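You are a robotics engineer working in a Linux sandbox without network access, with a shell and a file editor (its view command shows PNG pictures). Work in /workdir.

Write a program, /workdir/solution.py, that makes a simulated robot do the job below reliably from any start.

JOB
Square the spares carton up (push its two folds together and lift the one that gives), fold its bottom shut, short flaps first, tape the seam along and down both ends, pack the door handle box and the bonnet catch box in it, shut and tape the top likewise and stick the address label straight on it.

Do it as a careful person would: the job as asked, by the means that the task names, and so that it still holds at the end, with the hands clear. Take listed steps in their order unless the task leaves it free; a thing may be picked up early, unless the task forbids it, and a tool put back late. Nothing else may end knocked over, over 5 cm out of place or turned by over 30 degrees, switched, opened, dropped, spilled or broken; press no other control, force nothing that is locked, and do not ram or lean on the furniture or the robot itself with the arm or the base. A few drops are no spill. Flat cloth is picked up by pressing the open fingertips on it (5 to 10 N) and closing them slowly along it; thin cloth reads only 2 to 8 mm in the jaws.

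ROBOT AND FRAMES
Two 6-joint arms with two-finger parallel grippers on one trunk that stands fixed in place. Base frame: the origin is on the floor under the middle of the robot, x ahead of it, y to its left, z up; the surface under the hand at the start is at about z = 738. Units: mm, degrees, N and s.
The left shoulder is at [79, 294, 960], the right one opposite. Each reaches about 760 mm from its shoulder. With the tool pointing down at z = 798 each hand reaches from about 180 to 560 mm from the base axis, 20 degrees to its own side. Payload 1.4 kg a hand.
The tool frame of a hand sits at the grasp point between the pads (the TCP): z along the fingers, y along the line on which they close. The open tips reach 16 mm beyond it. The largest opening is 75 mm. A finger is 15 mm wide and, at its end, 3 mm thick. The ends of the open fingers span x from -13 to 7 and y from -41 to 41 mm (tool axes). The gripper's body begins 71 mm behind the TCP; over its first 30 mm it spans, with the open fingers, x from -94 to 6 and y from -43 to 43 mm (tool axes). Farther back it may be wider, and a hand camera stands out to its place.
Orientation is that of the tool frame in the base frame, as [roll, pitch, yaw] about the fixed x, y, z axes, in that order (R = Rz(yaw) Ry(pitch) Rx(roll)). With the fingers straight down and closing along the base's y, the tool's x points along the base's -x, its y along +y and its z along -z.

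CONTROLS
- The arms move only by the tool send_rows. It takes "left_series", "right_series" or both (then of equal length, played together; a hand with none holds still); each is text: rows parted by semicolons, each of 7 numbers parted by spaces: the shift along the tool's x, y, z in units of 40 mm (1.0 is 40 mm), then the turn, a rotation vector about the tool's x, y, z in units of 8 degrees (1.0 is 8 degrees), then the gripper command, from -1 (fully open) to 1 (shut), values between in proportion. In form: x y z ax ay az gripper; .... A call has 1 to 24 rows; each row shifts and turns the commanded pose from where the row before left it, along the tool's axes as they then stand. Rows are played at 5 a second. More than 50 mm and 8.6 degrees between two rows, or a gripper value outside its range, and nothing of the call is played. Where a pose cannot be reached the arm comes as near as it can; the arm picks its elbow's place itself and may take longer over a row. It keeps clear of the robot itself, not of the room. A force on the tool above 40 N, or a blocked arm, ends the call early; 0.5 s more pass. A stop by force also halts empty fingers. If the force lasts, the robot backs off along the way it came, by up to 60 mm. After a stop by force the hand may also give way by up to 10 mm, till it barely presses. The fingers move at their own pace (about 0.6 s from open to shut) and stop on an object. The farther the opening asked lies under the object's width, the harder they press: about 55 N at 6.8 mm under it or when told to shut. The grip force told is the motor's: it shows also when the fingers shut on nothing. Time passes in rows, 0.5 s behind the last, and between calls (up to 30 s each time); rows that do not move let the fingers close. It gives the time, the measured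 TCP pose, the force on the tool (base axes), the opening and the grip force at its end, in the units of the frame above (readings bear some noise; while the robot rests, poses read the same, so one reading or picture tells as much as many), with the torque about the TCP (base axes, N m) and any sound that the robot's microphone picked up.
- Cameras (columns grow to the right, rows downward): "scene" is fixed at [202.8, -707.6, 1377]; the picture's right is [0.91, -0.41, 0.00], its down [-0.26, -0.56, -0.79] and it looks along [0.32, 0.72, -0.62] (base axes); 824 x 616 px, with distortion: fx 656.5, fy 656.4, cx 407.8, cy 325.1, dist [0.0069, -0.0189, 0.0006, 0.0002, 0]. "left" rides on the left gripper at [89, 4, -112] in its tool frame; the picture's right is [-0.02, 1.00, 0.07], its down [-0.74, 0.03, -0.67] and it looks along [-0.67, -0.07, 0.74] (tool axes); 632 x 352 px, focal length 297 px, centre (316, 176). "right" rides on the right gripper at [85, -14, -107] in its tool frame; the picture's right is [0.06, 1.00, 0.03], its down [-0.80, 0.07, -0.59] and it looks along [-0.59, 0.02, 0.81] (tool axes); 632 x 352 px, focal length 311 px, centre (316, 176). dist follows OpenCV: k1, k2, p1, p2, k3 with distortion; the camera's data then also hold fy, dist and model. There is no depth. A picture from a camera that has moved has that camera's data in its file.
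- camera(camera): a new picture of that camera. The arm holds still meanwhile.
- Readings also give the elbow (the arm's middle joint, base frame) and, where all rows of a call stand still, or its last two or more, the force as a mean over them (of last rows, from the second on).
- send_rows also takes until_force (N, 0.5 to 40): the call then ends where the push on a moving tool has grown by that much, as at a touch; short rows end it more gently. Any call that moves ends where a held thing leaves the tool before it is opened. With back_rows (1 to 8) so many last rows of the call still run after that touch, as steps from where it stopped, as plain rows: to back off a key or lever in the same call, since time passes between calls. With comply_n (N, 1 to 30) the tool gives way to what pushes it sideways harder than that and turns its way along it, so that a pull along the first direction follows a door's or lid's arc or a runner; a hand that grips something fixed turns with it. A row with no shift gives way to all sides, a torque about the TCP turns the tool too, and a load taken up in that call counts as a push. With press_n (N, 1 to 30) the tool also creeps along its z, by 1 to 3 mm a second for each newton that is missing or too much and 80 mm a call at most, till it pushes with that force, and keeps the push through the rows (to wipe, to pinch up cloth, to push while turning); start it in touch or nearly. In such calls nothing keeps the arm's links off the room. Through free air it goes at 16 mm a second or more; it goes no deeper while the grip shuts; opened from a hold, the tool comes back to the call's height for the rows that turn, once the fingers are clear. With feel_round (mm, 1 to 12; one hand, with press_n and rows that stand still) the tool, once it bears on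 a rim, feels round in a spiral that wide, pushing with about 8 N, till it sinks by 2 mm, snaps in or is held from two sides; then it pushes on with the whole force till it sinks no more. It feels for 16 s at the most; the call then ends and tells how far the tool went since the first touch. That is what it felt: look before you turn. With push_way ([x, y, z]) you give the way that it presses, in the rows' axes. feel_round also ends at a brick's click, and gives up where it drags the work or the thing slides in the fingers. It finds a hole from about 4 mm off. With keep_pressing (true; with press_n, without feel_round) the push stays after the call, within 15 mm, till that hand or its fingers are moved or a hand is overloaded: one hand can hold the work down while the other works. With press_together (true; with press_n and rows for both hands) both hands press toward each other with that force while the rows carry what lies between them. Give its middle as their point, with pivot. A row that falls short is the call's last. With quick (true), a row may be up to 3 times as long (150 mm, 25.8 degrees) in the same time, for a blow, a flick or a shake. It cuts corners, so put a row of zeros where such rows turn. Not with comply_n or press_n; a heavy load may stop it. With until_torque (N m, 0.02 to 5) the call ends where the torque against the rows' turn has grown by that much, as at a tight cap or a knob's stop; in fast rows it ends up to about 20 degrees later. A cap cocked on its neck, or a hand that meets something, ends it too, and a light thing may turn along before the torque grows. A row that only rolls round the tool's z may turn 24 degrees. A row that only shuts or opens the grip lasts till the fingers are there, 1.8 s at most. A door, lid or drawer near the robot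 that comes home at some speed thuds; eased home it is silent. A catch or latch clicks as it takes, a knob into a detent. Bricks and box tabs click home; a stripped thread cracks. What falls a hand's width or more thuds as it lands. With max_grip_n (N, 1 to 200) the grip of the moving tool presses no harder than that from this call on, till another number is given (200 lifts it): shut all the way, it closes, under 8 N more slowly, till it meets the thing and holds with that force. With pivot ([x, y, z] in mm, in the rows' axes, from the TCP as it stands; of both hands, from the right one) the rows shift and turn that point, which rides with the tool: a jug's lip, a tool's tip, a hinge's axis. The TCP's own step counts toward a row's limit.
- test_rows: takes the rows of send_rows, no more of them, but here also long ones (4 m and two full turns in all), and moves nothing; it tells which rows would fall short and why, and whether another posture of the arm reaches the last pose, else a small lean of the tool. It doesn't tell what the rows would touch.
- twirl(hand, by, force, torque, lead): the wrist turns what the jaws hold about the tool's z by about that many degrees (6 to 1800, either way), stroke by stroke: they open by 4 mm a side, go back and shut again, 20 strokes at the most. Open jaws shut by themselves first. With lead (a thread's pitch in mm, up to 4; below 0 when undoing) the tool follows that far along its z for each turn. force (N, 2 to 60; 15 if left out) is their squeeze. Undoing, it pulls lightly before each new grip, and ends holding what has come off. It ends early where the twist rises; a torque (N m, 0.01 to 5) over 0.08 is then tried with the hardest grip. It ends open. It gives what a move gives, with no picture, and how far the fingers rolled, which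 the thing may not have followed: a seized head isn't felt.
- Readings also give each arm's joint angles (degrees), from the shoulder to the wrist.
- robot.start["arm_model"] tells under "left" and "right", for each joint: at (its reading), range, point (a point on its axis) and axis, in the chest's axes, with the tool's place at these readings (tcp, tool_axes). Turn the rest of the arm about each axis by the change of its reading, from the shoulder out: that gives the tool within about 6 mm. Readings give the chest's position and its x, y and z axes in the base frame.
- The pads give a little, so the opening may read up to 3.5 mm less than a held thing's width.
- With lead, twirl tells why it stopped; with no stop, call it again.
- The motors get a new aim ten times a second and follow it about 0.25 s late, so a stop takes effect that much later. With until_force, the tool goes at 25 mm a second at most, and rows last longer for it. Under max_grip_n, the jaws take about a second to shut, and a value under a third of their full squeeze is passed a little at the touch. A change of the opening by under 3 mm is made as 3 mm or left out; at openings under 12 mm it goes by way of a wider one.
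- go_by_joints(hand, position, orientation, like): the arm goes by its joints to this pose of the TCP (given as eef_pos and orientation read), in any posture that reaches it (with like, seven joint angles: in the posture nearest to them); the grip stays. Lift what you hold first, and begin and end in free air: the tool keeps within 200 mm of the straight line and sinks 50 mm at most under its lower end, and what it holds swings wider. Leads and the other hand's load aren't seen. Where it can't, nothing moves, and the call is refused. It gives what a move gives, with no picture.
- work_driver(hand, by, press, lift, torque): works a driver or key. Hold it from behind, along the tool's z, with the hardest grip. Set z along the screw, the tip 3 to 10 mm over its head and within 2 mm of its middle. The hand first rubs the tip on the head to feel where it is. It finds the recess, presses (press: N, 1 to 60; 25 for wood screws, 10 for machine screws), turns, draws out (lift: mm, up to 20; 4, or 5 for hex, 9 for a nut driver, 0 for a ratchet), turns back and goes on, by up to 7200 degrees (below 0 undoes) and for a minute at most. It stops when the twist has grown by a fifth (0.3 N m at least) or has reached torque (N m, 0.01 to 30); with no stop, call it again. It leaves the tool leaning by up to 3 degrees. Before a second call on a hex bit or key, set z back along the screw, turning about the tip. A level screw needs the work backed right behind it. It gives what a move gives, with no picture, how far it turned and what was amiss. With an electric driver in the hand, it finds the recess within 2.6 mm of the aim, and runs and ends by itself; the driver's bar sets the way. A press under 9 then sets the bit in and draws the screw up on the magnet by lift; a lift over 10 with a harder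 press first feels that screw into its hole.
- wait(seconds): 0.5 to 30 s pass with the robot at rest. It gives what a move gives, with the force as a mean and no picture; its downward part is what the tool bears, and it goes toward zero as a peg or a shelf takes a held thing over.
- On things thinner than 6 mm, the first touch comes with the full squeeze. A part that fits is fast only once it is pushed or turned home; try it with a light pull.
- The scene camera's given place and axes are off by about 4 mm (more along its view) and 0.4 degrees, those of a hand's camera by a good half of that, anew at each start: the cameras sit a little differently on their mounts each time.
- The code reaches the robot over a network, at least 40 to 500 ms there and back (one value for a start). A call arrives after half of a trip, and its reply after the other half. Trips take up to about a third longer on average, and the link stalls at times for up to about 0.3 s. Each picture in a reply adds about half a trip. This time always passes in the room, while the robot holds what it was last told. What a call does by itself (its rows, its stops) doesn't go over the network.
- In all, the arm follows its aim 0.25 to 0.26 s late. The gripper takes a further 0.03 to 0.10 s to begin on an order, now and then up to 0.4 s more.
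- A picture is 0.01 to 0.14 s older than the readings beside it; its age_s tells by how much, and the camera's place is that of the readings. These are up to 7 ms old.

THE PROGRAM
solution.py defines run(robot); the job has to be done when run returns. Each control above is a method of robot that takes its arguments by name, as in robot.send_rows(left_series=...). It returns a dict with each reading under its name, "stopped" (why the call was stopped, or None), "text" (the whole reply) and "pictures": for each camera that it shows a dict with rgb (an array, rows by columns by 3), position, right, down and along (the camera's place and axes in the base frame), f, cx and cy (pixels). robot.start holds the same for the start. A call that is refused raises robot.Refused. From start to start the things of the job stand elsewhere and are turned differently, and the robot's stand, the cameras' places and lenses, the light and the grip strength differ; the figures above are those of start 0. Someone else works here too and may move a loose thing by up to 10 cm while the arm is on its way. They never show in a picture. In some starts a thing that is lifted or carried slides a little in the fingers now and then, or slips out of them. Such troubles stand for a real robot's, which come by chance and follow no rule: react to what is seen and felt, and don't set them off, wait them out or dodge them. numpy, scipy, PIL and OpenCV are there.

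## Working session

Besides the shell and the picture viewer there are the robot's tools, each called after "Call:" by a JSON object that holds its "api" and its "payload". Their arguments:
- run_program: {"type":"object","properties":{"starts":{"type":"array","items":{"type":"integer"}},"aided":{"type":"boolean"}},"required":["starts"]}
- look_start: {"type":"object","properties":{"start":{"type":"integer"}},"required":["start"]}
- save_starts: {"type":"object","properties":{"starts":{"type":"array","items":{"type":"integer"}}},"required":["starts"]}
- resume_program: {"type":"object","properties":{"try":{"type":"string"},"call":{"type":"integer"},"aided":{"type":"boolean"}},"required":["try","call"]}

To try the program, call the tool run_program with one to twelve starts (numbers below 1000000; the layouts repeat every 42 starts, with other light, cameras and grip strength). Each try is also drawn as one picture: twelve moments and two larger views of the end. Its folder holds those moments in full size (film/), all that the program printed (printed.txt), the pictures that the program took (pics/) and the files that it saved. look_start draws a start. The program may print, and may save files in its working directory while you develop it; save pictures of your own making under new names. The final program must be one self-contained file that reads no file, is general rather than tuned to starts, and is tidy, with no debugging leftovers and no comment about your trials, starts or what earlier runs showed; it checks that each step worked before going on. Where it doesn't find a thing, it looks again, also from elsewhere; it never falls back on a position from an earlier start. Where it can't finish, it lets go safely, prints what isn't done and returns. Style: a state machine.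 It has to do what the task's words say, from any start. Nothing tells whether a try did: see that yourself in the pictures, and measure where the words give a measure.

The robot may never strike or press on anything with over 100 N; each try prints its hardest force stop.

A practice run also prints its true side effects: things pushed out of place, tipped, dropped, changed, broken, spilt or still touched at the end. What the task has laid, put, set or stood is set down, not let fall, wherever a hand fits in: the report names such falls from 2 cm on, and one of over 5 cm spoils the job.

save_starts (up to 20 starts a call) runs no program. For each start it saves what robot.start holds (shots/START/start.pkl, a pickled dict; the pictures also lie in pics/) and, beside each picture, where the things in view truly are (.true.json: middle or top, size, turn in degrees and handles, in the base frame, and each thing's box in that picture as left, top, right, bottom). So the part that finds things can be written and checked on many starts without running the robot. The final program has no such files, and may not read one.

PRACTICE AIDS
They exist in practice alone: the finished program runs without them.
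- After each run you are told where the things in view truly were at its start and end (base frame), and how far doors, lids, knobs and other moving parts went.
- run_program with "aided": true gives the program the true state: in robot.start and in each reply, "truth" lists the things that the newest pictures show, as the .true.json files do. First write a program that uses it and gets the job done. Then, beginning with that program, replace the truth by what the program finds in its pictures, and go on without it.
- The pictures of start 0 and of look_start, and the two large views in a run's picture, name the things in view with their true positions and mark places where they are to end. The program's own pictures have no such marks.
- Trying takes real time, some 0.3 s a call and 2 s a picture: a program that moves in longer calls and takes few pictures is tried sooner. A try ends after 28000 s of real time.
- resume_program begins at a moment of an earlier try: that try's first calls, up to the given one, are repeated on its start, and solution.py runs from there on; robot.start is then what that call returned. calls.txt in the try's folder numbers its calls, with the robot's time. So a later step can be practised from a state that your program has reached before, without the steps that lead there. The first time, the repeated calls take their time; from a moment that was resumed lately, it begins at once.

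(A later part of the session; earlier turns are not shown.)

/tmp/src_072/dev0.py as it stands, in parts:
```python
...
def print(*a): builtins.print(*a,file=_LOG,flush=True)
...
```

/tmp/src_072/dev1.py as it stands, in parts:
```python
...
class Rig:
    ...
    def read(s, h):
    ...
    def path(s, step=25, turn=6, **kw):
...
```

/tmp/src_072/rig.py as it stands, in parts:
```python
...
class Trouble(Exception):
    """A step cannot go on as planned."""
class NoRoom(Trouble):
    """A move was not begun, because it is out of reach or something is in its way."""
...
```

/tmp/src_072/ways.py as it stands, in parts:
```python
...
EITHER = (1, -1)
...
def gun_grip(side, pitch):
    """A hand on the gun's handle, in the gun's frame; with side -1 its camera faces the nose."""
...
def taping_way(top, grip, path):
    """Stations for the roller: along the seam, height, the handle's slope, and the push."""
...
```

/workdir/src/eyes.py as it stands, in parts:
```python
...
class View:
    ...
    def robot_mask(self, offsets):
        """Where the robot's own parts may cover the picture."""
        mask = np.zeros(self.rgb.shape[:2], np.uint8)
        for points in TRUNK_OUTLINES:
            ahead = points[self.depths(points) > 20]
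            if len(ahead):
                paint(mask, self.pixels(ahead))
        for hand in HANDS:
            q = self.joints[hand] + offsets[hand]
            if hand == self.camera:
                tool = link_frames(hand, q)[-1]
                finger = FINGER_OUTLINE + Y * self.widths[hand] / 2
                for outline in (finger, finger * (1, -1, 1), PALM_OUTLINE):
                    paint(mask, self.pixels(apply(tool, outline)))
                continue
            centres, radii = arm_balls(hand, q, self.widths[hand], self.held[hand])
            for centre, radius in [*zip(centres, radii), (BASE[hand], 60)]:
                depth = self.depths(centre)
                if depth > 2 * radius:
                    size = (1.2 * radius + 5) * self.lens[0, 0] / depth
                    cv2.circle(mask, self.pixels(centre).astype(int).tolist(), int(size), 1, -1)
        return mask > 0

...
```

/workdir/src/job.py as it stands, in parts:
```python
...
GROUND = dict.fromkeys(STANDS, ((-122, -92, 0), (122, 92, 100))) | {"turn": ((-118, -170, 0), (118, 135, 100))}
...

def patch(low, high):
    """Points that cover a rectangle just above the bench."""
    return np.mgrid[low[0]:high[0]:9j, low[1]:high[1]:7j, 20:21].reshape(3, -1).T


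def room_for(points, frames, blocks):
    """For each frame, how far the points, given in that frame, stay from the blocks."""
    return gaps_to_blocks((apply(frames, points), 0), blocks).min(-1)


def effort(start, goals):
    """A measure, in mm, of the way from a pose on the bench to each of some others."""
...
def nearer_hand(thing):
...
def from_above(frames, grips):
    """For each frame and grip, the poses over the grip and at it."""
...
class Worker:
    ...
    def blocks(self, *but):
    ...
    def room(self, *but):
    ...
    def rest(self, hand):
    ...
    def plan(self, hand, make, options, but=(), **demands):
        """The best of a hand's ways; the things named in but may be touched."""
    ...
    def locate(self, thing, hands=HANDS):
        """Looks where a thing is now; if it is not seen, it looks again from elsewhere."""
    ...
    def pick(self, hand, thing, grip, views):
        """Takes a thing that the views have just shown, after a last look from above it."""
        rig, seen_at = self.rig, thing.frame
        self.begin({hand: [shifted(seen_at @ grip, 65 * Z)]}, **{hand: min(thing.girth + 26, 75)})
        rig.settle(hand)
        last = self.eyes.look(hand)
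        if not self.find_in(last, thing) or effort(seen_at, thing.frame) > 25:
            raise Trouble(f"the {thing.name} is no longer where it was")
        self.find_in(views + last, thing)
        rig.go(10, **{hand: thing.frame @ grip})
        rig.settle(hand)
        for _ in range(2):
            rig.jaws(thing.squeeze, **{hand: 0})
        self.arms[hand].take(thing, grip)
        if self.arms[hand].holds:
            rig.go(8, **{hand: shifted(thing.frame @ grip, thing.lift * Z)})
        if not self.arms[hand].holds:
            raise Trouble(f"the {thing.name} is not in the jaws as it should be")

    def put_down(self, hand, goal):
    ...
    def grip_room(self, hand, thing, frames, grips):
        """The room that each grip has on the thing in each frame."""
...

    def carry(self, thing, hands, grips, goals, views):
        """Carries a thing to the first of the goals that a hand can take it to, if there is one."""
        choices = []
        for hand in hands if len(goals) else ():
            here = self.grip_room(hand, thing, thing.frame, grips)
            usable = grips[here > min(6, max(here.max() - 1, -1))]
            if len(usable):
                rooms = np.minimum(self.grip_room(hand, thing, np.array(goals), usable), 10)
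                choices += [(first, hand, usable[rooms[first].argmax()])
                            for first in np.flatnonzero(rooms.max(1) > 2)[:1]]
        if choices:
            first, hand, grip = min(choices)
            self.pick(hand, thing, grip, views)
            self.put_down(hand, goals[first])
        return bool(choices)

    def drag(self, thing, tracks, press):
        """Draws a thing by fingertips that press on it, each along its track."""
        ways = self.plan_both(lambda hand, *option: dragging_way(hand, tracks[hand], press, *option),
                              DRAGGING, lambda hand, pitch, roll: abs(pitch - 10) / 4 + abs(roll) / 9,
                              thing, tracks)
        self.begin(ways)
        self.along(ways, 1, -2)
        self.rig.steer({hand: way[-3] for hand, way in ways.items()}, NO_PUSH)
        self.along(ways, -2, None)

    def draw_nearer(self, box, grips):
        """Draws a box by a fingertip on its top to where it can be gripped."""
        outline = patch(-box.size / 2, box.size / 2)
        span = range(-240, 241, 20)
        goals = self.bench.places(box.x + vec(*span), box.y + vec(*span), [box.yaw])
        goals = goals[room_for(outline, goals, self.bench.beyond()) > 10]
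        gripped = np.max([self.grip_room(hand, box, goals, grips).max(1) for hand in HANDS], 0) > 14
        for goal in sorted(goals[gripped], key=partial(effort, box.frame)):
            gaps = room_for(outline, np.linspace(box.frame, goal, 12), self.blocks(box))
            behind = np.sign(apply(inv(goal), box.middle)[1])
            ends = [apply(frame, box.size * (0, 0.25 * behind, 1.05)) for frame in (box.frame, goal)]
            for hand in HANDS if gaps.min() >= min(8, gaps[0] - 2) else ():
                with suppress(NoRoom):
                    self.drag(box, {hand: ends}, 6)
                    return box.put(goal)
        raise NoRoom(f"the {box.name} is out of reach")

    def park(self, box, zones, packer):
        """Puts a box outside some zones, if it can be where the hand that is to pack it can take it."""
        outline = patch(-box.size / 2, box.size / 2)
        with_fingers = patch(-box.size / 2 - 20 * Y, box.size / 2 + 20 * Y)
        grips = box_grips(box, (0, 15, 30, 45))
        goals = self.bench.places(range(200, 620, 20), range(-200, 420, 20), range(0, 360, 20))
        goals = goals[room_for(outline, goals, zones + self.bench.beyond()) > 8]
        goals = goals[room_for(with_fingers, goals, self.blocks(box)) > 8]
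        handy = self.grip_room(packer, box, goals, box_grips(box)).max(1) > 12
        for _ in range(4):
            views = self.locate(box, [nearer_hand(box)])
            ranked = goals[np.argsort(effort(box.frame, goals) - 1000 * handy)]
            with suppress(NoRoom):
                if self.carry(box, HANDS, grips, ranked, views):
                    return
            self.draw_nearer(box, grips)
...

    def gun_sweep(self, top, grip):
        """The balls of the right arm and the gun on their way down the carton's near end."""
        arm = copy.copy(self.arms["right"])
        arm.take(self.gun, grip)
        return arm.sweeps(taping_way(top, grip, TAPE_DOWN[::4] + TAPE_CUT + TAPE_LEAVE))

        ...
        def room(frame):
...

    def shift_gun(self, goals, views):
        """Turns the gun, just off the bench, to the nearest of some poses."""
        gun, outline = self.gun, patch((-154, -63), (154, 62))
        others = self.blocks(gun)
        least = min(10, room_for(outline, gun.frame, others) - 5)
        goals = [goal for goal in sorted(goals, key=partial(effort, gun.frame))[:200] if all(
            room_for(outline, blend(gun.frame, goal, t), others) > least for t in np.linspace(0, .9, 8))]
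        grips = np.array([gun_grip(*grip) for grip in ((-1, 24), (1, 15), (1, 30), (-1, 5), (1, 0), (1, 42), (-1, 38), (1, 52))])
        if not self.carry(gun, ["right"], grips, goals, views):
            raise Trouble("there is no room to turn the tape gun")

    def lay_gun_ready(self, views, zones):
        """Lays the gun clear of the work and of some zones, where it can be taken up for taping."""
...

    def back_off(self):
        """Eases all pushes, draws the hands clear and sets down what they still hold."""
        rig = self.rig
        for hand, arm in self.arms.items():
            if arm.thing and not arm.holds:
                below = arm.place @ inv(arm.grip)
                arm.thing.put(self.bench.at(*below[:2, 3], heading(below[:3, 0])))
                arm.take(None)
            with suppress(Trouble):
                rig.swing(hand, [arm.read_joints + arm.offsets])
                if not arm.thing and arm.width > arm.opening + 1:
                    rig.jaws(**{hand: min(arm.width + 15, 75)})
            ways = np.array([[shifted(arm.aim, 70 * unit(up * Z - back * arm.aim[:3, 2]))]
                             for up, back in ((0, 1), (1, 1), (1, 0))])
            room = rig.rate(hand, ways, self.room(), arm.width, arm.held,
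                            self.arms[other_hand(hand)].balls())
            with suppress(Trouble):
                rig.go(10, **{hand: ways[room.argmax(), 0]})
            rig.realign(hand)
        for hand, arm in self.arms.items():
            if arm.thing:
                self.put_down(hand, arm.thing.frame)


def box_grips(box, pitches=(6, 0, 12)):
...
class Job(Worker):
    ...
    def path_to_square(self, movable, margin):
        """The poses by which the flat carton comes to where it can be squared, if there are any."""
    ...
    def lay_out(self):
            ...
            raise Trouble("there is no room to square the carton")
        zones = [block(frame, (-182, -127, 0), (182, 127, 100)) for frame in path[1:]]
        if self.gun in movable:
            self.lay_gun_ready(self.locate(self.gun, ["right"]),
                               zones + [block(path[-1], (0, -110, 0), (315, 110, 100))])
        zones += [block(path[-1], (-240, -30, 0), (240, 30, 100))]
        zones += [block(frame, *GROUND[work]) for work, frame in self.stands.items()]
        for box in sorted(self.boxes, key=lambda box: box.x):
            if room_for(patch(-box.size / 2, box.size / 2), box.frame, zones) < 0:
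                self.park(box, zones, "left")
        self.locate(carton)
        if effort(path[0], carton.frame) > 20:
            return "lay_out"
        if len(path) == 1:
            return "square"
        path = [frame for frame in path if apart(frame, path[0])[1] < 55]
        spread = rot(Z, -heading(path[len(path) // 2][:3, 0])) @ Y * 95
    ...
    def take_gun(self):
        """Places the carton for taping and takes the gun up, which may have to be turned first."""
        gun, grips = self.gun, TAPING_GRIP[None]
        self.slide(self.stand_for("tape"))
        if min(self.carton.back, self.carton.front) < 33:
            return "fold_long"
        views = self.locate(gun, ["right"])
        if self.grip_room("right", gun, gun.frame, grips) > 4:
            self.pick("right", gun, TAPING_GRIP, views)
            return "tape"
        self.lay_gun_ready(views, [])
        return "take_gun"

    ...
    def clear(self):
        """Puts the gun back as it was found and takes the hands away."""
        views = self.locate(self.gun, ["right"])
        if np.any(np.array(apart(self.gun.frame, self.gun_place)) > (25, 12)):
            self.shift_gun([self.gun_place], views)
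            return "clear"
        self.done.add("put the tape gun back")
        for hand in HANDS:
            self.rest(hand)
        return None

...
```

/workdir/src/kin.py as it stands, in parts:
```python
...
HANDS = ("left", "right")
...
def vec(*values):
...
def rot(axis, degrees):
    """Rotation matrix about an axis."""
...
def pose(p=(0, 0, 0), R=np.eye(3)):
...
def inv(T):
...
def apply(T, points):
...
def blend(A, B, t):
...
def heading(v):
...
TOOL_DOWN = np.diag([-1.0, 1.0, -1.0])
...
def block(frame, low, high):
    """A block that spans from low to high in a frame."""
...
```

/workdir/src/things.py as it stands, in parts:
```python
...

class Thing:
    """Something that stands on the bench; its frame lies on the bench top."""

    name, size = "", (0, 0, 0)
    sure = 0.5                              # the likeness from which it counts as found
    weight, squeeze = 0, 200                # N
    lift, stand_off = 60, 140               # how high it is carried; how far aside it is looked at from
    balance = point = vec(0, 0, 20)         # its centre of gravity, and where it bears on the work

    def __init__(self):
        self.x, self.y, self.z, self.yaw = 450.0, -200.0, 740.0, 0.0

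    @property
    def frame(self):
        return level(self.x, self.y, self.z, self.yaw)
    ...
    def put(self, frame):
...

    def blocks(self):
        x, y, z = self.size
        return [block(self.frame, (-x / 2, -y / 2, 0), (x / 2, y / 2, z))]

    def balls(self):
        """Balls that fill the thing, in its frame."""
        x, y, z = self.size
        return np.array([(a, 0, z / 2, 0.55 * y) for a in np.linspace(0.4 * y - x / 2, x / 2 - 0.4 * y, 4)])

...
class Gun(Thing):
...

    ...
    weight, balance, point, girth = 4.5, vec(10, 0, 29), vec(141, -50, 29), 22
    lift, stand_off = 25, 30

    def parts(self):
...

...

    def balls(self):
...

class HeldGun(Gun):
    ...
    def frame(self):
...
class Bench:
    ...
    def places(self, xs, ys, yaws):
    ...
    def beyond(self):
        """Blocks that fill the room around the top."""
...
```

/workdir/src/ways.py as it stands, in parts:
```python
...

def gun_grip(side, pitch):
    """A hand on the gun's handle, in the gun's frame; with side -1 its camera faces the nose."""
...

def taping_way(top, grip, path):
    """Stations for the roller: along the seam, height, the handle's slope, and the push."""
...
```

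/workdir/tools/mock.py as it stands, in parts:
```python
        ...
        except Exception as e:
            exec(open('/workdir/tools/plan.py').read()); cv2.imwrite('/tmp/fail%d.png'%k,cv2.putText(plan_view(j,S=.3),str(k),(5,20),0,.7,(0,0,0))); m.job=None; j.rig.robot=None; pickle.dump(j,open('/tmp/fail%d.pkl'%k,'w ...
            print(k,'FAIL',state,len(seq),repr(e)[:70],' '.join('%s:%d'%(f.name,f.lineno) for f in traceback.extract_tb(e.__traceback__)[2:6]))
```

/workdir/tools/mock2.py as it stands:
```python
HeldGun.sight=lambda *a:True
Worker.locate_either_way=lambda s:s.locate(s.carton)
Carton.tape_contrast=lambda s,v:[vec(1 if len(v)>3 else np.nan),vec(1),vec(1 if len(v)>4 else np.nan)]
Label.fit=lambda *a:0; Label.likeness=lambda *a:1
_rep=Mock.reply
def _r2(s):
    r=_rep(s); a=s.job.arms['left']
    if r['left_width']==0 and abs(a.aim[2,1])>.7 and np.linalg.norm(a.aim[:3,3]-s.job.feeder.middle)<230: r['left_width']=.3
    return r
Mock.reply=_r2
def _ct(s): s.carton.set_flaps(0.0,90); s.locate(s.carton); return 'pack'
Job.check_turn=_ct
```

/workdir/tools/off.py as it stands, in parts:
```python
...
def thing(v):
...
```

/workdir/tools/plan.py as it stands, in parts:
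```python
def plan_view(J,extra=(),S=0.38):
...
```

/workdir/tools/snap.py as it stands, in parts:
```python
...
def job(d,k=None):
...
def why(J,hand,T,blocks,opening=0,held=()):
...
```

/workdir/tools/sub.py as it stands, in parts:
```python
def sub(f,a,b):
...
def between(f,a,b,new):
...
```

```bash
cd /workdir && cat > /tmp/d.py <<'EOF'
exec(open('/workdir/tools/snap.py').read()); exec(open('/workdir/tools/plan.py').read())
ims=[]
for s in (1,6,33,22,10):
    J=job('072_start%d$'%s); g=J.gun
    F=J.gun_place
    print('==',s,'gun',F[:3,3].round(),round(heading(F[:3,0])),'offs',J.arms['right'].offsets)
    if s!=10:
      for gr in ((-1, 24), (1, 15), (1, 30), (-1, 5), (1, 0), (1, 42), (-1, 38), (1, 52)):
        W=from_above(F,gun_grip(*gr)[None])[0]
        print(gr,' | '.join(why(J,'right',T,J.room(g),48).replace('margin','m') for T in W))
    ims.append(plan_view(J,S=0.27))
ims.append(ims[0]*0)
cv2.imwrite('v/a.png',np.vstack([np.hstack(ims[:3]),np.hstack(ims[3:])]))
EOF
python3 /tmp/d.py; grep -n "def joints_for" -A32 src/kin.py; grep -n "JOINT_LOW\b.*=\|JOINT_HIGH.*=" src/kin.py
```

```text
== 1 gun [ 463. -696.  735.] 20 offs [-0.2  0.1  0.2  2.2  0.7 -2.1]
(-1, 24) q [-62.  76.  25.  76.  24.  98.] m -1 gap 84 block 21/21 ball 1 | q [-62.  79.  33.  64.  24.  98.] m 5 gap 29 block 0/21 ball 27
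(1, 15) q [-51.  78.  14.  83.  14. -71.] m -29 gap 81 block 21/21 ball 1 | q [-51.  85.  14.  76.  14. -71.] m -19 gap 48 block 0/21 ball 26
(1, 30) q [-56.  78.  14.  80.  29. -74.] m -12 gap 80 block 21/21 ball 1 | q [-56.  83.  19.  70.  29. -74.] m -3 gap 53 block 0/21 ball 26
(-1, 5) q [-57.  79.  14.  86.   5. 103.] m -17 gap 79 block 21/21 ball 1 | q [-57.  86.  14.  79.   5. 103.] m -8 gap 40 block 0/21 ball 27
(1, 0) q [-47.  79.  14.  87.   0. -67.] m -49 gap 79 block 21/21 ball 1 | q [-47.  86.  14.  81.   0. -67.] m -41 gap 41 block 0/21 ball 26
(1, 42) q [-59.  74.  25.  71.  41. -76.] m -0 gap 87 block 21/21 ball 1 | q [-59.  76.  37.  58.  41. -76.] m 7 gap 29 block 0/21 ball 19
(-1, 38) q [-65.  75.  35.  67.  38.  95.] m 6 gap 70 block 0/21 ball 21 | q [-65.  81.  37.  59.  38.  95.] m 7 gap 5 block 0/21 ball 21
(1, 52) q [-62.  70.  36.  64.  51. -78.] m 7 gap 68 block 0/21 ball 19 | q [-62.  75.  42.  53.  51. -78.] m 12 gap 3 block 0/21 ball 19
== 6 gun [ 530. -541.  731.] 75 offs [ 0.7 -0.4  0.7  1.4 -1.4 -4.5]
(-1, 24) q [-43.  84.  14.  95.  21.  60.] m -90 gap 71 block 21/21 ball 1 | q [-43.  90.  14.  88.  21.  60.] m -86 gap 28 block 0/21 ball 20
(1, 15) q [ -33.   79.   14.   92.   14. -109.] m -45 gap 79 block 21/21 ball 1 | q [ -33.   86.   14.   86.   14. -109.] m -36 gap 46 block 0/21 ball 27
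(1, 30) q [ -37.   80.   14.   99.   27. -116.] m -69 gap 77 block 21/21 ball 1 | q [ -37.   87.   14.   92.   27. -116.] m -61 gap 49 block 0/21 ball 27
(-1, 5) q [-39.  80.  14.  88.   5.  66.] m -60 gap 77 block 21/21 ball 1 | q [-39.  87.  14.  82.   5.  66.] m -53 gap 37 block 0/21 ball 26
(1, 0) q [ -29.   79.   14.   87.    0. -104.] m -26 gap 79 block 21/21 ball 1 | q [ -29.   86.   14.   80.    0. -104.] m -17 gap 42 block 0/21 ball 27
(1, 42) q [ -40.   82.   14.  105.   37. -123.] m -90 gap 74 block 21/21 ball 1 | q [ -40.   88.   14.   99.   37. -123.] m -85 gap 25 block 0/21 ball 19
(-1, 38) q [-45.  87.  14. 101.  32.  53.] m -113 gap 63 block 0/21 ball 20 | q [-45.  93.  14.  95.  32.  53.] m -113 gap 10 block 0/21 ball 20
(1, 52) q [ -43.   84.   14.  113.   44. -131.] m -110 gap 56 block 0/21 ball 19 | q [ -43.   90.   14.  107.   44. -131.] m -107 gap 2 block 0/21 ball 19
== 33 gun [ 505. -686.  739.] -11 offs [-0.7 -0.2  0.1  0.5 -0.6 -2.3]
(-1, 24) q [-54.  46.  83.  33.  16. 139.] m -24 gap 94 block 0/21 ball 27 | q [-54.  54.  86.  23.  16. 139.] m -24 gap 29 block 0/21 ball 27
(1, 15) q [-46.  77.  14.  77.   9. -34.] m -8 gap 82 block 21/21 ball 1 | q [-46.  76.  31.  61.   9. -34.] m 3 gap 50 block 0/21 ball 26
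(1, 30) q [-49.  53.  63.  39.  18. -34.] m 41 gap 118 block 0/21 ball 26 | q [-49.  59.  68.  29.  18. -34.] m 46 gap 53 block 0/21 ball 26
(-1, 5) q [-50.  58.  54.  64.   3. 141.] m -25 gap 106 block 0/21 ball 27 | q [-50.  63.  60.  54.   3. 141.] m -25 gap 41 block 0/21 ball 27
(1, 0) q [-43.  79.  14.  87.   0. -33.] m -59 gap 79 block 21/21 ball 1 | q [-43.  85.  14.  81.   0. -33.] m -50 gap 40 block 0/21 ball 26
(1, 42) q [-51.  46.  81.  19.  26. -33.] m 59 gap 94 block 0/21 ball 19 | q [-51.  53.  84.   8.  26. -33.] m 61 gap 29 block 0/21 ball 19
(-1, 38) q [-56.  44.  97.  11.  26. 141.] m -25 gap 71 block 0/21 ball 21 | q [-56.  53.  97.   1.  26. 141.] m -25 gap 6 block 0/21 ball 21
(1, 52) q [-53.  43.  93.   1.  32. -30.] m 55 gap 68 block 0/21 ball 19 | q [-53.  51.  95.  -9.  32. -30.] m 55 gap 3 block 0/21 ball 19
== 22 gun [ 211. -486.  745.] 47 offs [ 0.9  0.5 -0.2  0.3  1.7  2.8]
(-1, 24) q [-82.  28. 112.  55.  18.  49.] m 33 gap 93 block 0/18 ball 21 | q [-82.  38. 115.  42.  18.  49.] m 46 gap 28 block 0/18 ball 21
(1, 15) q [ -64.   10.  126.   49.   14. -112.] m 3 gap 59 block 18/18 ball 23 | q [ -64.   21.  132.   33.   14. -112.] m 3 gap 42 block 18/18 ball 13
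(1, 30) q [ -72.   18.  119.   59.   26. -123.] m -8 gap 70 block 18/18 ball 27 | q [ -72.   27.  124.   45.   26. -123.] m -8 gap 48 block 18/18 ball 21
(-1, 5) q [-74.  16. 122.  45.   4.  58.] m 43 gap 85 block 18/18 ball 24 | q [-74.  26. 127.  30.   4.  58.] m 48 gap 40 block 0/18 ball 27
(1, 0) q [ -55.    7.  132.   41.    0. -102.] m 13 gap 49 block 18/18 ball 23 | q [ -55.   19.  137.   24.    0. -102.] m 13 gap 34 block 18/18 ball 13
(1, 42) q [ -78.   26.  112.   69.   33. -133.] m -18 gap 77 block 18/18 ball 27 | q [ -78.   35.  116.   56.   33. -133.] m -18 gap 26 block 0/18 ball 19
(-1, 38) q [-86.  39. 104.  65.  27.  40.] m 23 gap 69 block 0/18 ball 21 | q [-86.  49. 105.  54.  27.  40.] m 34 gap 4 block 0/18 ball 21
(1, 52) q [ -81.   34.  106.   79.   38. -142.] m -27 gap 65 block 0/18 ball 19 | q [ -81.   43.  108.   67.   38. -142.] m -27 gap 0 block 0/18 ball 19
== 10 gun [ 118. -517.  745.] -15 offs [-0.9  0.6 -0.1  2.1  0.2 -2.6]
138:def joints_for(hand, T):
139-    """Elbow-up joint angles of tool poses, and their least distance from a limit."""
140-    R = T[..., :3, :3] @ TOOL_DOWN
141-    x, y, z = np.moveaxis(T[..., :3, 3] - R @ LINKS[5] - BASE[hand], -1, 0)
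142-    base = np.arctan2(y, x)
143-    R = rot(Z, -np.degrees(base)) @ R
144-    side = np.arcsin(np.clip(-R[..., 1, 2], -1, 1))
145-    pitch = np.arctan2(R[..., 0, 2], R[..., 2, 2])
146-    roll = -np.arctan2(R[..., 1, 0], R[..., 1, 1])
147-    out, up = np.hypot(x, y) - 20 + 74 * np.sin(pitch), z + 74 * np.cos(pitch)
148-    fore, span = math.hypot(245, 60), np.hypot(out, up)
149-    bend = np.arccos(np.clip((span ** 2 - 264 ** 2 - fore ** 2) / (2 * 264 * fore), -1, 1))
150-    shoulder = np.arctan2(out, up) - np.arctan2(fore * np.sin(bend), 264 + fore * np.cos(bend))
151-    elbow = bend + math.atan2(60, 245)
152-    q = wrap(np.degrees(np.stack([base, shoulder, elbow, pitch + np.pi - shoulder - elbow,
153-                                  side, roll], -1)))
154-    margin = np.minimum(q - JOINT_LOW, JOINT_HIGH - q).min(-1)
155-    return q, np.min([margin, 264 + fore - 3 - span, (np.hypot(x, y) - 70) / 2], 0)
156-
157-
158-def jacobian(hand, q, point):
159-    """Motion of a point of the tool (m per radian) and its turn, for each joint."""
160-    frames = link_frames(hand, q)
161-    turn = np.array([F[:3, :3] @ a for F, a in zip(frames, JOINT_AXES)])
162-    arm = np.array([point - F[:3, 3] for F in frames[:6]]) / 1000
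163-    return np.hstack([np.cross(turn, arm), turn])
164-
165-
166-def droop(hand, q, load=0):
167-    """How far the arm's own weight and a load on the motors bend each joint beyond its reading."""
168-    frames = link_frames(hand, q)
169-    middles = np.array([apply(F, middle) for F, middle in zip(frames, LINK_MIDDLES)])
170-    torque = np.array([LINK_WEIGHTS[i:] @ (middles[i:] - F[:3, 3]) @ np.cross(F[:3, :3] @ axis, Z)
112:JOINT_LOW = vec(-145, -88, 22, -88, -88, -118)
113:JOINT_HIGH = vec(145, 118, 175, 88, 88, 118)
```

View /workdir/v/a.png

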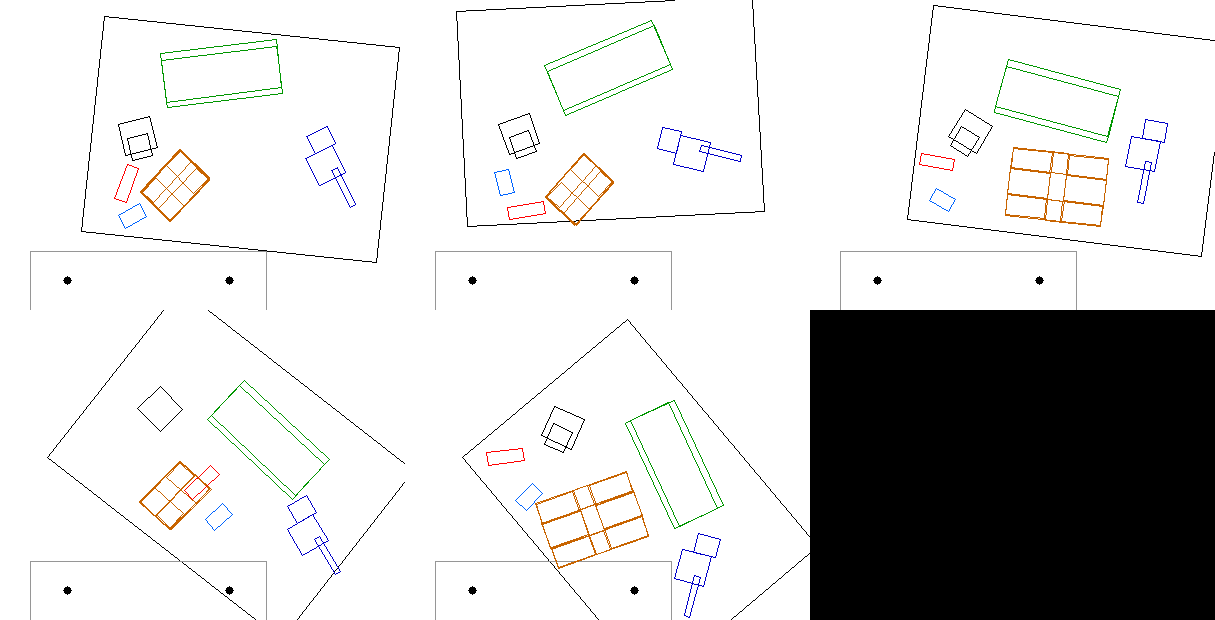

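```bash
cd /workdir; cat > /tmp/d.py <<'EOF'
exec(open('/workdir/tools/snap.py').read()); exec(open('/workdir/tools/plan.py').read())
J=job('072_start10$'); self=J
print({k:(v[:2,3].round(),round(heading(v[:3,0]))) for k,v in J.stands.items()})
for margin, movable in itertools.product((18, 10, 4), (self.boxes, [*self.boxes, self.gun])):
    if path := self.path_to_square(movable, margin): break
print(margin,len(movable),path[-1][:2,3],heading(path[-1][:3,0]))
zones = [block(frame, (-182, -127, 0), (182, 127, 100)) for frame in path[1:]]
zones += [block(path[-1], (-240, -30, 0), (240, 30, 100))]
hard=list(zones)
zones += [block(frame, *GROUND[work]) for work, frame in self.stands.items()]
for box in J.boxes:
    outline = patch(-box.size / 2, box.size / 2)
    print(box.name,box.x,box.y,box.yaw,room_for(outline,box.frame,hard),[round(room_for(outline,box.frame,[z])) for z in zones[-4:]])
    with_fingers = patch(-box.size / 2 - 20 * Y, box.size / 2 + 20 * Y)
    grips = box_grips(box, (0, 15, 30, 45))
    goals = self.bench.places(range(200, 620, 20), range(-200, 420, 20), range(0, 360, 20))
    goals = goals[room_for(outline, goals, zones + self.bench.beyond()) > 8]
    goals = goals[room_for(with_fingers, goals, self.blocks(box)) > 8]
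    print(len(goals),[ (self.grip_room(h,box,goals,grips).max(1)>2).sum() for h in HANDS],[self.grip_room(h,box,box.frame,grips).round() for h in HANDS])
cv2.imwrite('v/a.png',plan_view(J,zones[::3]+zones[-5:]))
EOF
python3 /tmp/d.py; cat tools/mock.py | head -70
```

```text
{'short': (array([ 378., -130.]), -83), 'long': (array([ 385., -130.]), -41), 'tape': (array([ 412., -140.]), -43), 'turn': (array([ 400., -145.]), -55)}
4 2 [420. -90.] -99.99999999999997
door handle box 556.95913588384 177.34034110202202 96.89136983813385 33.844345183090695 [137, 190, 178, 126]
302 [np.int64(226), np.int64(4)] [array([-22.,  -9.,  -1.,   7., -25., -22., -54., -48.]), array([-192., -140., -154., -178., -116., -217.,  -80., -257.])]
bonnet catch box 408.3454559342266 90.69837076785349 -43.7825464361032 -18.46745021166555 [42, 61, 47, 21]
4 [np.int64(0), np.int64(4)] [array([ 27., -48.,  42., -50.,  46., -52.,  27., -54.]), array([ -8.,  -8.,  -8.,  -8., -12.,  -8., -23., -13.])]
"""python3 tools/mock.py STARTS [v] [s=STOP] : plans the whole job with perfect perception and an ideal robot"""
import sys,traceback
exec(open('/workdir/tools/layouts.py').read())
for _n in ('ways','job'): exec(compile(open('/workdir/src/%s.py'%_n).read(),'/workdir/src/%s.py'%_n,'exec'))
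class Mock:
    Refused=KeyError
    def __init__(s,k): s.start=pickle.load(open(f'/workdir/shots/{k}/start.pkl','rb')); s.t=0; s.calls=0; s.pics=0
    def reply(s):
        r=dict(stopped=None,text='',heard='rip snap'); s.calls+=1
        for h,a in s.job.arms.items():
            q=a.joints; T=shifted(link_frames(h,q-droop(h,q,a.load(q,a.push)))[-1],0.5*a.push); r[h+'_eef_pos']=T[:3,3]; r[h+'_orientation']=Rotation.from_matrix(T[:3,:3]).as_euler('xyz',degrees=True)
            w=a.opening; j=s.job; r[h+'_force']=np.zeros(3)
            for t in (j.gun,*j.boxes):
                if j.leaflet and (a.thing is t or (t in j.things() and gaps_to_blocks((a.aim[:3,3],0),t.blocks())<0)): w=max(w,t.girth-1)
            if w==0 and j.leaflet and gaps_to_blocks((a.aim[:3,3],0),j.carton.blocks())<25: w=3
            r[h+'_width']=w
        return r
    def send_rows(s,**k): s.t+=0.7+0.2*max(v.count(';')+1 for n,v in k.items() if 'series' in n); return s.reply()
    def wait(s,seconds): s.t+=seconds+.2; return s.reply()
def _look(self,*c): self.rig.wait(.5); self.rig.robot.pics+=len(c); return list(c)
Eyes.look=_look; Worker.find_in=lambda *a,**k:True
if os.path.exists('/workdir/tools/mock2.py'): exec(open('/workdir/tools/mock2.py').read())
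def make(k):
    m=Mock(k%42); j=m.job=Job(m); j.come_home(); f='/workdir/v/survey%d.pkl'%(k%42)
    if os.path.exists(f):
        S=pickle.load(open(f,'rb')); j.leaflet=object.__new__(Leaflet); j.bench=object.__new__(Bench)
        for t,v in zip((j.carton,j.gun,j.feeder,j.leaflet,j.bench,*j.boxes),(S['carton'],S['gun'],S['feeder'],S['leaflet'],S['bench'],*S['boxes'])): vars(t).update({a:b for a,b in v.items() if a[:2]!='__'})
    else:
        A=layout(k%42); j.bench=A['bench']; j.carton=A['carton']; j.boxes=[A['door'],A['bonnet']]; j.feeder=A.get('feeder') or Feeder(); j.gun=A.get('gun') or Gun(); j.leaflet=A.get('leaflet') or object.__new__(Leaflet)
        for n,t,p in (('feeder',j.feeder,(360,-150,0,-100)),('gun',j.gun,(260,-910,0,-10)),('leaflet',j.leaflet,(560,-500,0,-92))):
            if n not in A: t.put(j.bench.frame@level(*p))
    if k>=42:
        R=np.random.default_rng(k); G=pose((400,-100,0))@level(*R.uniform(-12,12,2),R.uniform(-8,8),R.uniform(-2,2))@pose((-400,100,0))
        for t in j.things(): t.put(G@t.frame)
        j.bench.frame=G@j.bench.frame; j.bench.plane=j.bench.plane+Z*G[2,3]
    j.gun_place=j.gun.frame; j.waiting=list(j.boxes)
    return m,j
def keep_surveys():
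    for d in sorted(glob.glob('/workdir/runs/*/log.pkl')):
        if int(d.split('/')[-2][:3])<49: continue
        f='/workdir/v/survey%d.pkl'%(int(d.split('start')[1].split('/')[0].split('_')[0])%42)
        if not os.path.exists(f):
            S=pickle.load(open(d,'rb'))['snaps']
            if len(S)>2 and S[0][0]=='come_home' and S[2][0]=='lay_out': pickle.dump(S[2][2],open(f,'wb'))
if __name__=='__main__' and len(sys.argv)>1:
    keep_surveys(); A=dict((a+'=').split('=')[:2] for a in sys.argv[2:])
    if 'v' in A:
        _c=Rig.choose
        def ch(self,h,mk,o,b,cost=None,**k):
            r=_c(self,h,mk,o,b,*([cost] if cost else []),**k); print('   choose',h,r if np.ndim(r[0])==0 else '',self.rate(h,np.array([poses_of(mk(*r))]),b,**k)); return r
        Rig.choose=ch
    for k in eval('['+sys.argv[1]+']'):
        m,j=make(k); state='lay_out'; t0=time.time(); seq=[]
        try:
            while state and hasattr(j,state) and state!=A.get('s') and len(seq)<40:
                if 'v' in A: print(state,round(m.t))
                seq.append(state); state=j.step(state)
            print(k,'ok',state,'t%.0f calls %d pics %d cpu %.0f'%(m.t,m.calls,m.pics,time.time()-t0),'lay_outs',seq.count('lay_out'))
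        except Exception as e:
            exec(open('/workdir/tools/plan.py').read()); cv2.imwrite('/tmp/fail%d.png'%k,cv2.putText(plan_view(j,S=.3),str(k),(5,20),0,.7,(0,0,0))); m.job=None; j.rig.robot=None; pickle.dump(j,open('/tmp/fail%d.pkl'%k,'wb'))
            print(k,'FAIL',state,len(seq),repr(e)[:70],' '.join('%s:%d'%(f.name,f.lineno) for f in traceback.extract_tb(e.__traceback__)[2:6]))
```

View /workdir/v/a.png

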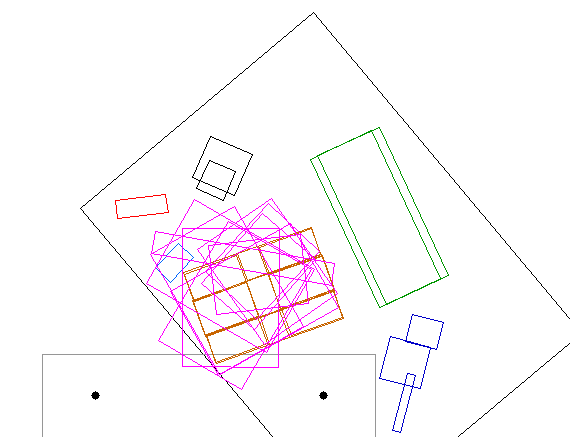

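```bash
cd /workdir && cat > /tmp/e.py <<'EOF'
exec(open('/workdir/tools/sub.py').read())
between('ways','def gun_grip(','def taping_way(','''def gun_grip(side, pitch, roll=0):
    """A hand on the gun's handle, in the gun's frame; with side -1 its camera faces the nose."""
    return pose((-64, -17, 26), rot(X, roll) @ rot(Y, -pitch) @ TOOL_DOWN @ rot(Z, 90 - 90 * side))


TAPING_GRIP = gun_grip(-1, 24)
GUN_GRIPS = np.array([gun_grip(side, pitch, roll) for roll in (0, 10, -10, 18, -18, 26, -26)
                      for pitch in (24, 12, 0, 36, 48) for side in EITHER])


''')
between('job','    def carry(self','    def drag(self','''    def carry(self, thing, hands, grips, goals, views):
        """Carries a thing to the first of the goals that a hand can take it to."""
        usable = {}
        for hand in hands:
            here = self.grip_room(hand, thing, thing.frame, grips)
            if here.max() > -1:
                usable[hand] = grips[here > min(6, here.max() - 1)][:10]
        for goal, (hand, grips) in itertools.product(goals, usable.items()):
            rooms = np.minimum(self.grip_room(hand, thing, goal, grips), 10)
            if rooms.max() > 2:
                self.pick(hand, thing, grips[rooms.argmax()], views)
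                return self.put_down(hand, goal)
        raise NoRoom(f"no hand can carry the {thing.name} to a free place")

''')
between('job','    def draw_nearer(self','    def gun_sweep(','''    def draw_nearer(self, box, grips):
        """Draws a box by a fingertip on its top to where it can be gripped."""
        span = range(-240, 241, 20)
        goals = self.bench.places(box.x + vec(*span), box.y + vec(*span), [box.yaw])
        goals = goals[(room_for(box.outline(), goals, self.bench.beyond()) > 10) & (effort(box.frame, goals) > 30)]
        gripped = np.max([self.grip_room(hand, box, goals, grips).max(1) for hand in HANDS], 0) > 14
        for goal in sorted(goals[gripped], key=partial(effort, box.frame)):
            gaps = room_for(box.outline(), np.linspace(box.frame, goal, 12), self.blocks(box))
            behind = np.sign(apply(inv(goal), box.middle)[1])
            ends = [apply(frame, box.size * (0, 0.25 * behind, 1.05)) for frame in (box.frame, goal)]
            for hand in HANDS if gaps.min() >= min(8, gaps[0] - 2) else ():
                with suppress(NoRoom):
                    self.drag(box, {hand: ends}, 6)
                    return box.put(goal)
        raise NoRoom(f"the {box.name} is out of reach")

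    def park(self, box, zones, packer):
        """Puts a box outside some zones, if it can be where the hand that is to pack it can take it."""
        with_fingers = patch(-box.size / 2 - 20 * Y, box.size / 2 + 20 * Y)
        grips = box_grips(box, (0, 15, 30, 45))
        goals = self.bench.places(range(200, 720, 20), range(-200, 420, 20), range(0, 360, 20))
        goals = goals[room_for(box.outline(), goals, zones + self.bench.beyond()) > 8]
        goals = goals[room_for(with_fingers, goals, self.blocks(box)) > 8]
        handy = self.grip_room(packer, box, goals, box_grips(box)).max(1) > 12
        for _ in range(4):
            views = self.locate(box, [nearer_hand(box)])
            with suppress(NoRoom):
                return self.carry(box, HANDS, grips, goals[np.argsort(effort(box.frame, goals) - 1000 * handy)], views)
            self.draw_nearer(box, grips)
        raise Trouble(f"the {box.name} could not be moved")

''')
between('job','    def shift_gun(self','    def back_off(','''    def ready_places(self, zones=()):
        """Places, clear of the work and of some zones, where the gun can be taken up for taping."""
        zones = [*zones, *[block(frame, (-200, -170, 0), (200, 135, 100)) for frame in self.stands.values()]]
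        goals = self.bench.places(range(180, 520, 20), range(-800, -340, 20), range(-45, 100, 5))
        goals = goals[room_for(patch((-100, -50), (130, 50)), goals, self.bench.beyond()) > 0]
        goals = goals[room_for(self.gun.outline(), goals, zones + self.blocks(self.gun)) > 12]
        goals = goals[self.grip_room("right", self.gun, goals, TAPING_GRIP[None])[:, 0] > 14]
        return sorted(goals, key=partial(effort, self.gun.frame))

''')
sub('job','''        self.lay_gun_ready(views, [])
''','''        self.carry(gun, ["right"], GUN_GRIPS, self.ready_places(), views)
''')
between('job','''        for margin, movable in itertools.product((18, 10, 4)''','''        zones += [block(path[-1], (-240''','''        for margin, movable in itertools.product((18, 10, 4), (self.boxes, [*self.boxes, self.gun])):
            if path := self.path_to_square(movable, margin):
                zones = [block(frame, (-182, -127, 0), (182, 127, 100)) for frame in path[1:]]
                with suppress(NoRoom):
                    if self.gun in movable:
                        places = self.ready_places(zones + [block(path[-1], (0, -100, 0), (305, 100, 100))])
                        self.carry(self.gun, ["right"], GUN_GRIPS, places, self.locate(self.gun, ["right"]))
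                    break
        else:
            raise Trouble("there is no room to square the carton")
''')
sub('job','room_for(patch(-box.size / 2, box.size / 2), box.frame, zones)','room_for(box.outline(), box.frame, zones)')
between('job','''        """Puts the gun back as it was found''','''        for hand in HANDS:
            self.rest(hand)''','''        """Puts the gun back as it was found and takes the hands away."""
        views = self.locate(self.gun, ["right"])
        if effort(self.gun_place, self.gun.frame) > 40:
            places = [blend(self.gun_place, self.gun.frame, part) for part in (0, 0.1, 0.2)]
            self.carry(self.gun, ["right"], GUN_GRIPS, places, views)
            return "clear"
        self.done.add("put the tape gun back")
''')
sub('job','thing.lift * Z','60 * Z')
between('job','def patch(','def room_for(','')
sub('things','''class Thing:''','''def patch(low, high):
    """Points that cover a rectangle just above the bench."""
    return np.mgrid[low[0]:high[0]:9j, low[1]:high[1]:7j, 20:21].reshape(3, -1).T


class Thing:''')
sub('things','''    lift, stand_off = 60, 140               # how high it is carried; how far aside it is looked at from''','''    stand_off = 140                         # from how far aside it is looked at''')
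sub('things','''    lift, stand_off = 25, 30''','''    stand_off = 30''')
sub('things','''    def blocks(self):
        x, y, z = self.size
        return [block(self.frame, (-x / 2, -y / 2, 0), (x / 2, y / 2, z))]
''','''    def bounds(self):
        """Opposite corners of the blocks that hold the thing, in its frame."""
        x, y, z = self.size
        return [((-x / 2, -y / 2, 0), (x / 2, y / 2, z))]

    def blocks(self):
        return [block(self.frame, *corners) for corners in self.bounds()]

    def outline(self):
        return np.vstack([patch(*corners) for corners in self.bounds()])
''')
between('things','''    def blocks(self):
        return [block(self.frame, (-154''','''    def balls(self):
        return np.array([(26''','''    def bounds(self):
        return [((-154, -28, 0), (0, -6, 44)), ((-30, -48, 0), (82, 62, 58)), ((82, -63, 0), (154, 20, 58))]

''')
EOF
python3 /tmp/e.py; grep -n "def gaps_to_blocks" -A14 src/kin.py; cat mm.sh; sh mm.sh 1,6,33 22,10,24,21 2>&1 | cut -c1-200; ls v/survey*
```

```text
211:def gaps_to_blocks(balls, blocks):
212-    centres, radii = balls
213-    gap = np.full(centres.shape[:-1], 999.0)
214-    for frame, half in blocks:
215-        beyond = np.abs((centres - frame[:3, 3]) @ frame[:3, :3]) - half
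216-        gap = np.minimum(gap, np.linalg.norm(np.maximum(beyond, 0), axis=-1)
217-                         + np.minimum(beyond.max(-1), 0))
218-    return gap - radii
219-
220-
221-def gap_between(a, b):
222-    distance = np.linalg.norm(a[0][..., :, None, :] - b[0][..., None, :, :], axis=-1)
223-    return (distance - a[1][:, None] - b[1]).min((-1, -2))
# sh mm.sh "a,b" "c,d" [args]: two mocks in parallel
cd /workdir; export OMP_NUM_THREADS=1 OPENBLAS_NUM_THREADS=1
python3 -u tools/mock.py $1 $3 > /tmp/m1.txt 2>&1 & python3 -u tools/mock.py $2 $3 > /tmp/m2.txt 2>&1; wait; cat /tmp/m1.txt /tmp/m2.txt | cut -c1-220
1 ok None t1329 calls 610 pics 99 cpu 63 lay_outs 2
6 FAIL clear 30 NoRoom('no hand can carry the tape gun to a free place') clear:868 carry:222
33 ok None t1464 calls 679 pics 109 cpu 128 lay_outs 2
22 ok None t1243 calls 576 pics 97 cpu 54 lay_outs 2
10 ok None t1290 calls 606 pics 108 cpu 146 lay_outs 4
24 ok None t1430 calls 670 pics 111 cpu 79 lay_outs 3
21 ok None t1378 calls 638 pics 105 cpu 51 lay_outs 2
v/survey0.pkl
v/survey1.pkl
v/survey10.pkl
v/survey12.pkl
v/survey13.pkl
v/survey15.pkl
v/survey22.pkl
v/survey24.pkl
v/survey3.pkl
v/survey33.pkl
v/survey5.pkl
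v/survey6.pkl
```

```bash
cd /workdir && cat > /tmp/e.py <<'EOF'
exec(open('/workdir/tools/sub.py').read())
between('job','''        usable = {}
''','''        raise NoRoom(f"no hand can carry''','''        choices = []
        for hand in hands if len(goals) else ():
            here = self.grip_room(hand, thing, thing.frame, grips)
            usable = grips[here > min(6, max(here.max() - 1, -1))]
            if len(usable):
                rooms = np.minimum(self.grip_room(hand, thing, np.array(goals), usable), 10)
                choices += [(first, hand, usable[rooms[first].argmax()])
                            for first in np.flatnonzero(rooms.max(1) > 2)[:1]]
        if choices:
            first, hand, grip = min(choices)
            self.pick(hand, thing, grip, views)
            return self.put_down(hand, goals[first])
''')
sub('job','return sorted(goals, key=partial(effort, self.gun.frame))','return sorted(goals, key=partial(effort, self.gun.frame))[:100]')
EOF
python3 /tmp/e.py; sh mm.sh 6,33 10 2>&1 | cut -c1-200; python3 mk.py m=3; grep -n "pack t" runs/072_start22/out.txt | head -3; grep -n "pack" runs/072_start22/out.txt | cut -c1-120; grep -n "def box_grip" -B2 -A32 src/ways.py
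```

```text
6 ok None t1345 calls 622 pics 104 cpu 60 lay_outs 2
33 ok None t1464 calls 679 pics 109 cpu 119 lay_outs 2
10 ok None t1290 calls 606 pics 108 cpu 143 lay_outs 4
56:13 pack t1046 cpu123
64:15 pack t1158 cpu133
68:16 check_pack t1207 cpu134
56:13 pack t1046 cpu123
64:15 pack t1158 cpu133
68:16 check_pack t1207 cpu134
71:17 pack t1225 cpu141
75:19 pack t1282 cpu152
78:pack: the bonnet catch box is no longer where it was
82:21 pack t1331 cpu166
89:23 pack t1428 cpu176
93:24 check_pack t1479 cpu177
175-
176-
177:def box_grip(box, side, pitch):
178-    """A hand that holds a box across its width, near its top, in the box's frame."""
179-    return pose(Z * (box.size[2] - 7), rot(Z, 90 - 90 * side) @ rot(Y, -pitch) @ TOOL_DOWN)
180-
181-
182-def packing_way(carton, box, first, end, pitch, lean):
183-    """A box goes down the middle of the carton and then aside, the hand leaning clear of the
184-    wall: the first box to the far side, the second to the near one."""
185-    def at(x, y, z, pitch, lean):
186-        return carton.frame @ pose((end * x, y, z + box.size[2] + 1), rot(X, lean)
187-                                   @ rot(Z, 90 - 90 * end) @ rot(Y, -pitch) @ TOOL_DOWN)
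188-
189-    aside, last = (63 - box.girth / 2, 19) if first else (box.girth / 2 - 53, -9)
190-    return [at(-10, 0, 212, pitch, lean), at(-10, 0, 150, 0.7 * pitch, 0.7 * lean),
191-            at(-6, 0, 95, 3 + 0.3 * pitch, 0.3 * lean), at(10, 0.25 * aside, 62, 8, 0.3 * last),
192-            at(12, 0.75 * aside, 33, 6, 0.7 * last), at(12, aside, 0.42 * abs(last), 6, last)]
193-
194-
195-PACKING = (EITHER, (0, 16, 32), (-15, 0, 15, 25))
196-
197-
198-def gun_grip(side, pitch, roll=0):
199-    """A hand on the gun's handle, in the gun's frame; with side -1 its camera faces the nose."""
200-    return pose((-64, -17, 26), rot(X, roll) @ rot(Y, -pitch) @ TOOL_DOWN @ rot(Z, 90 - 90 * side))
201-
202-
203-TAPING_GRIP = gun_grip(-1, 24)
204-GUN_GRIPS = np.array([gun_grip(side, pitch, roll) for roll in (0, 10, -10, 18, -18, 26, -26)
205-                      for pitch in (24, 12, 0, 36, 48) for side in EITHER])
206-
207-
208-def taping_way(top, grip, path):
209-    """Stations for the roller: along the seam, height, the handle's slope, and the push."""
```

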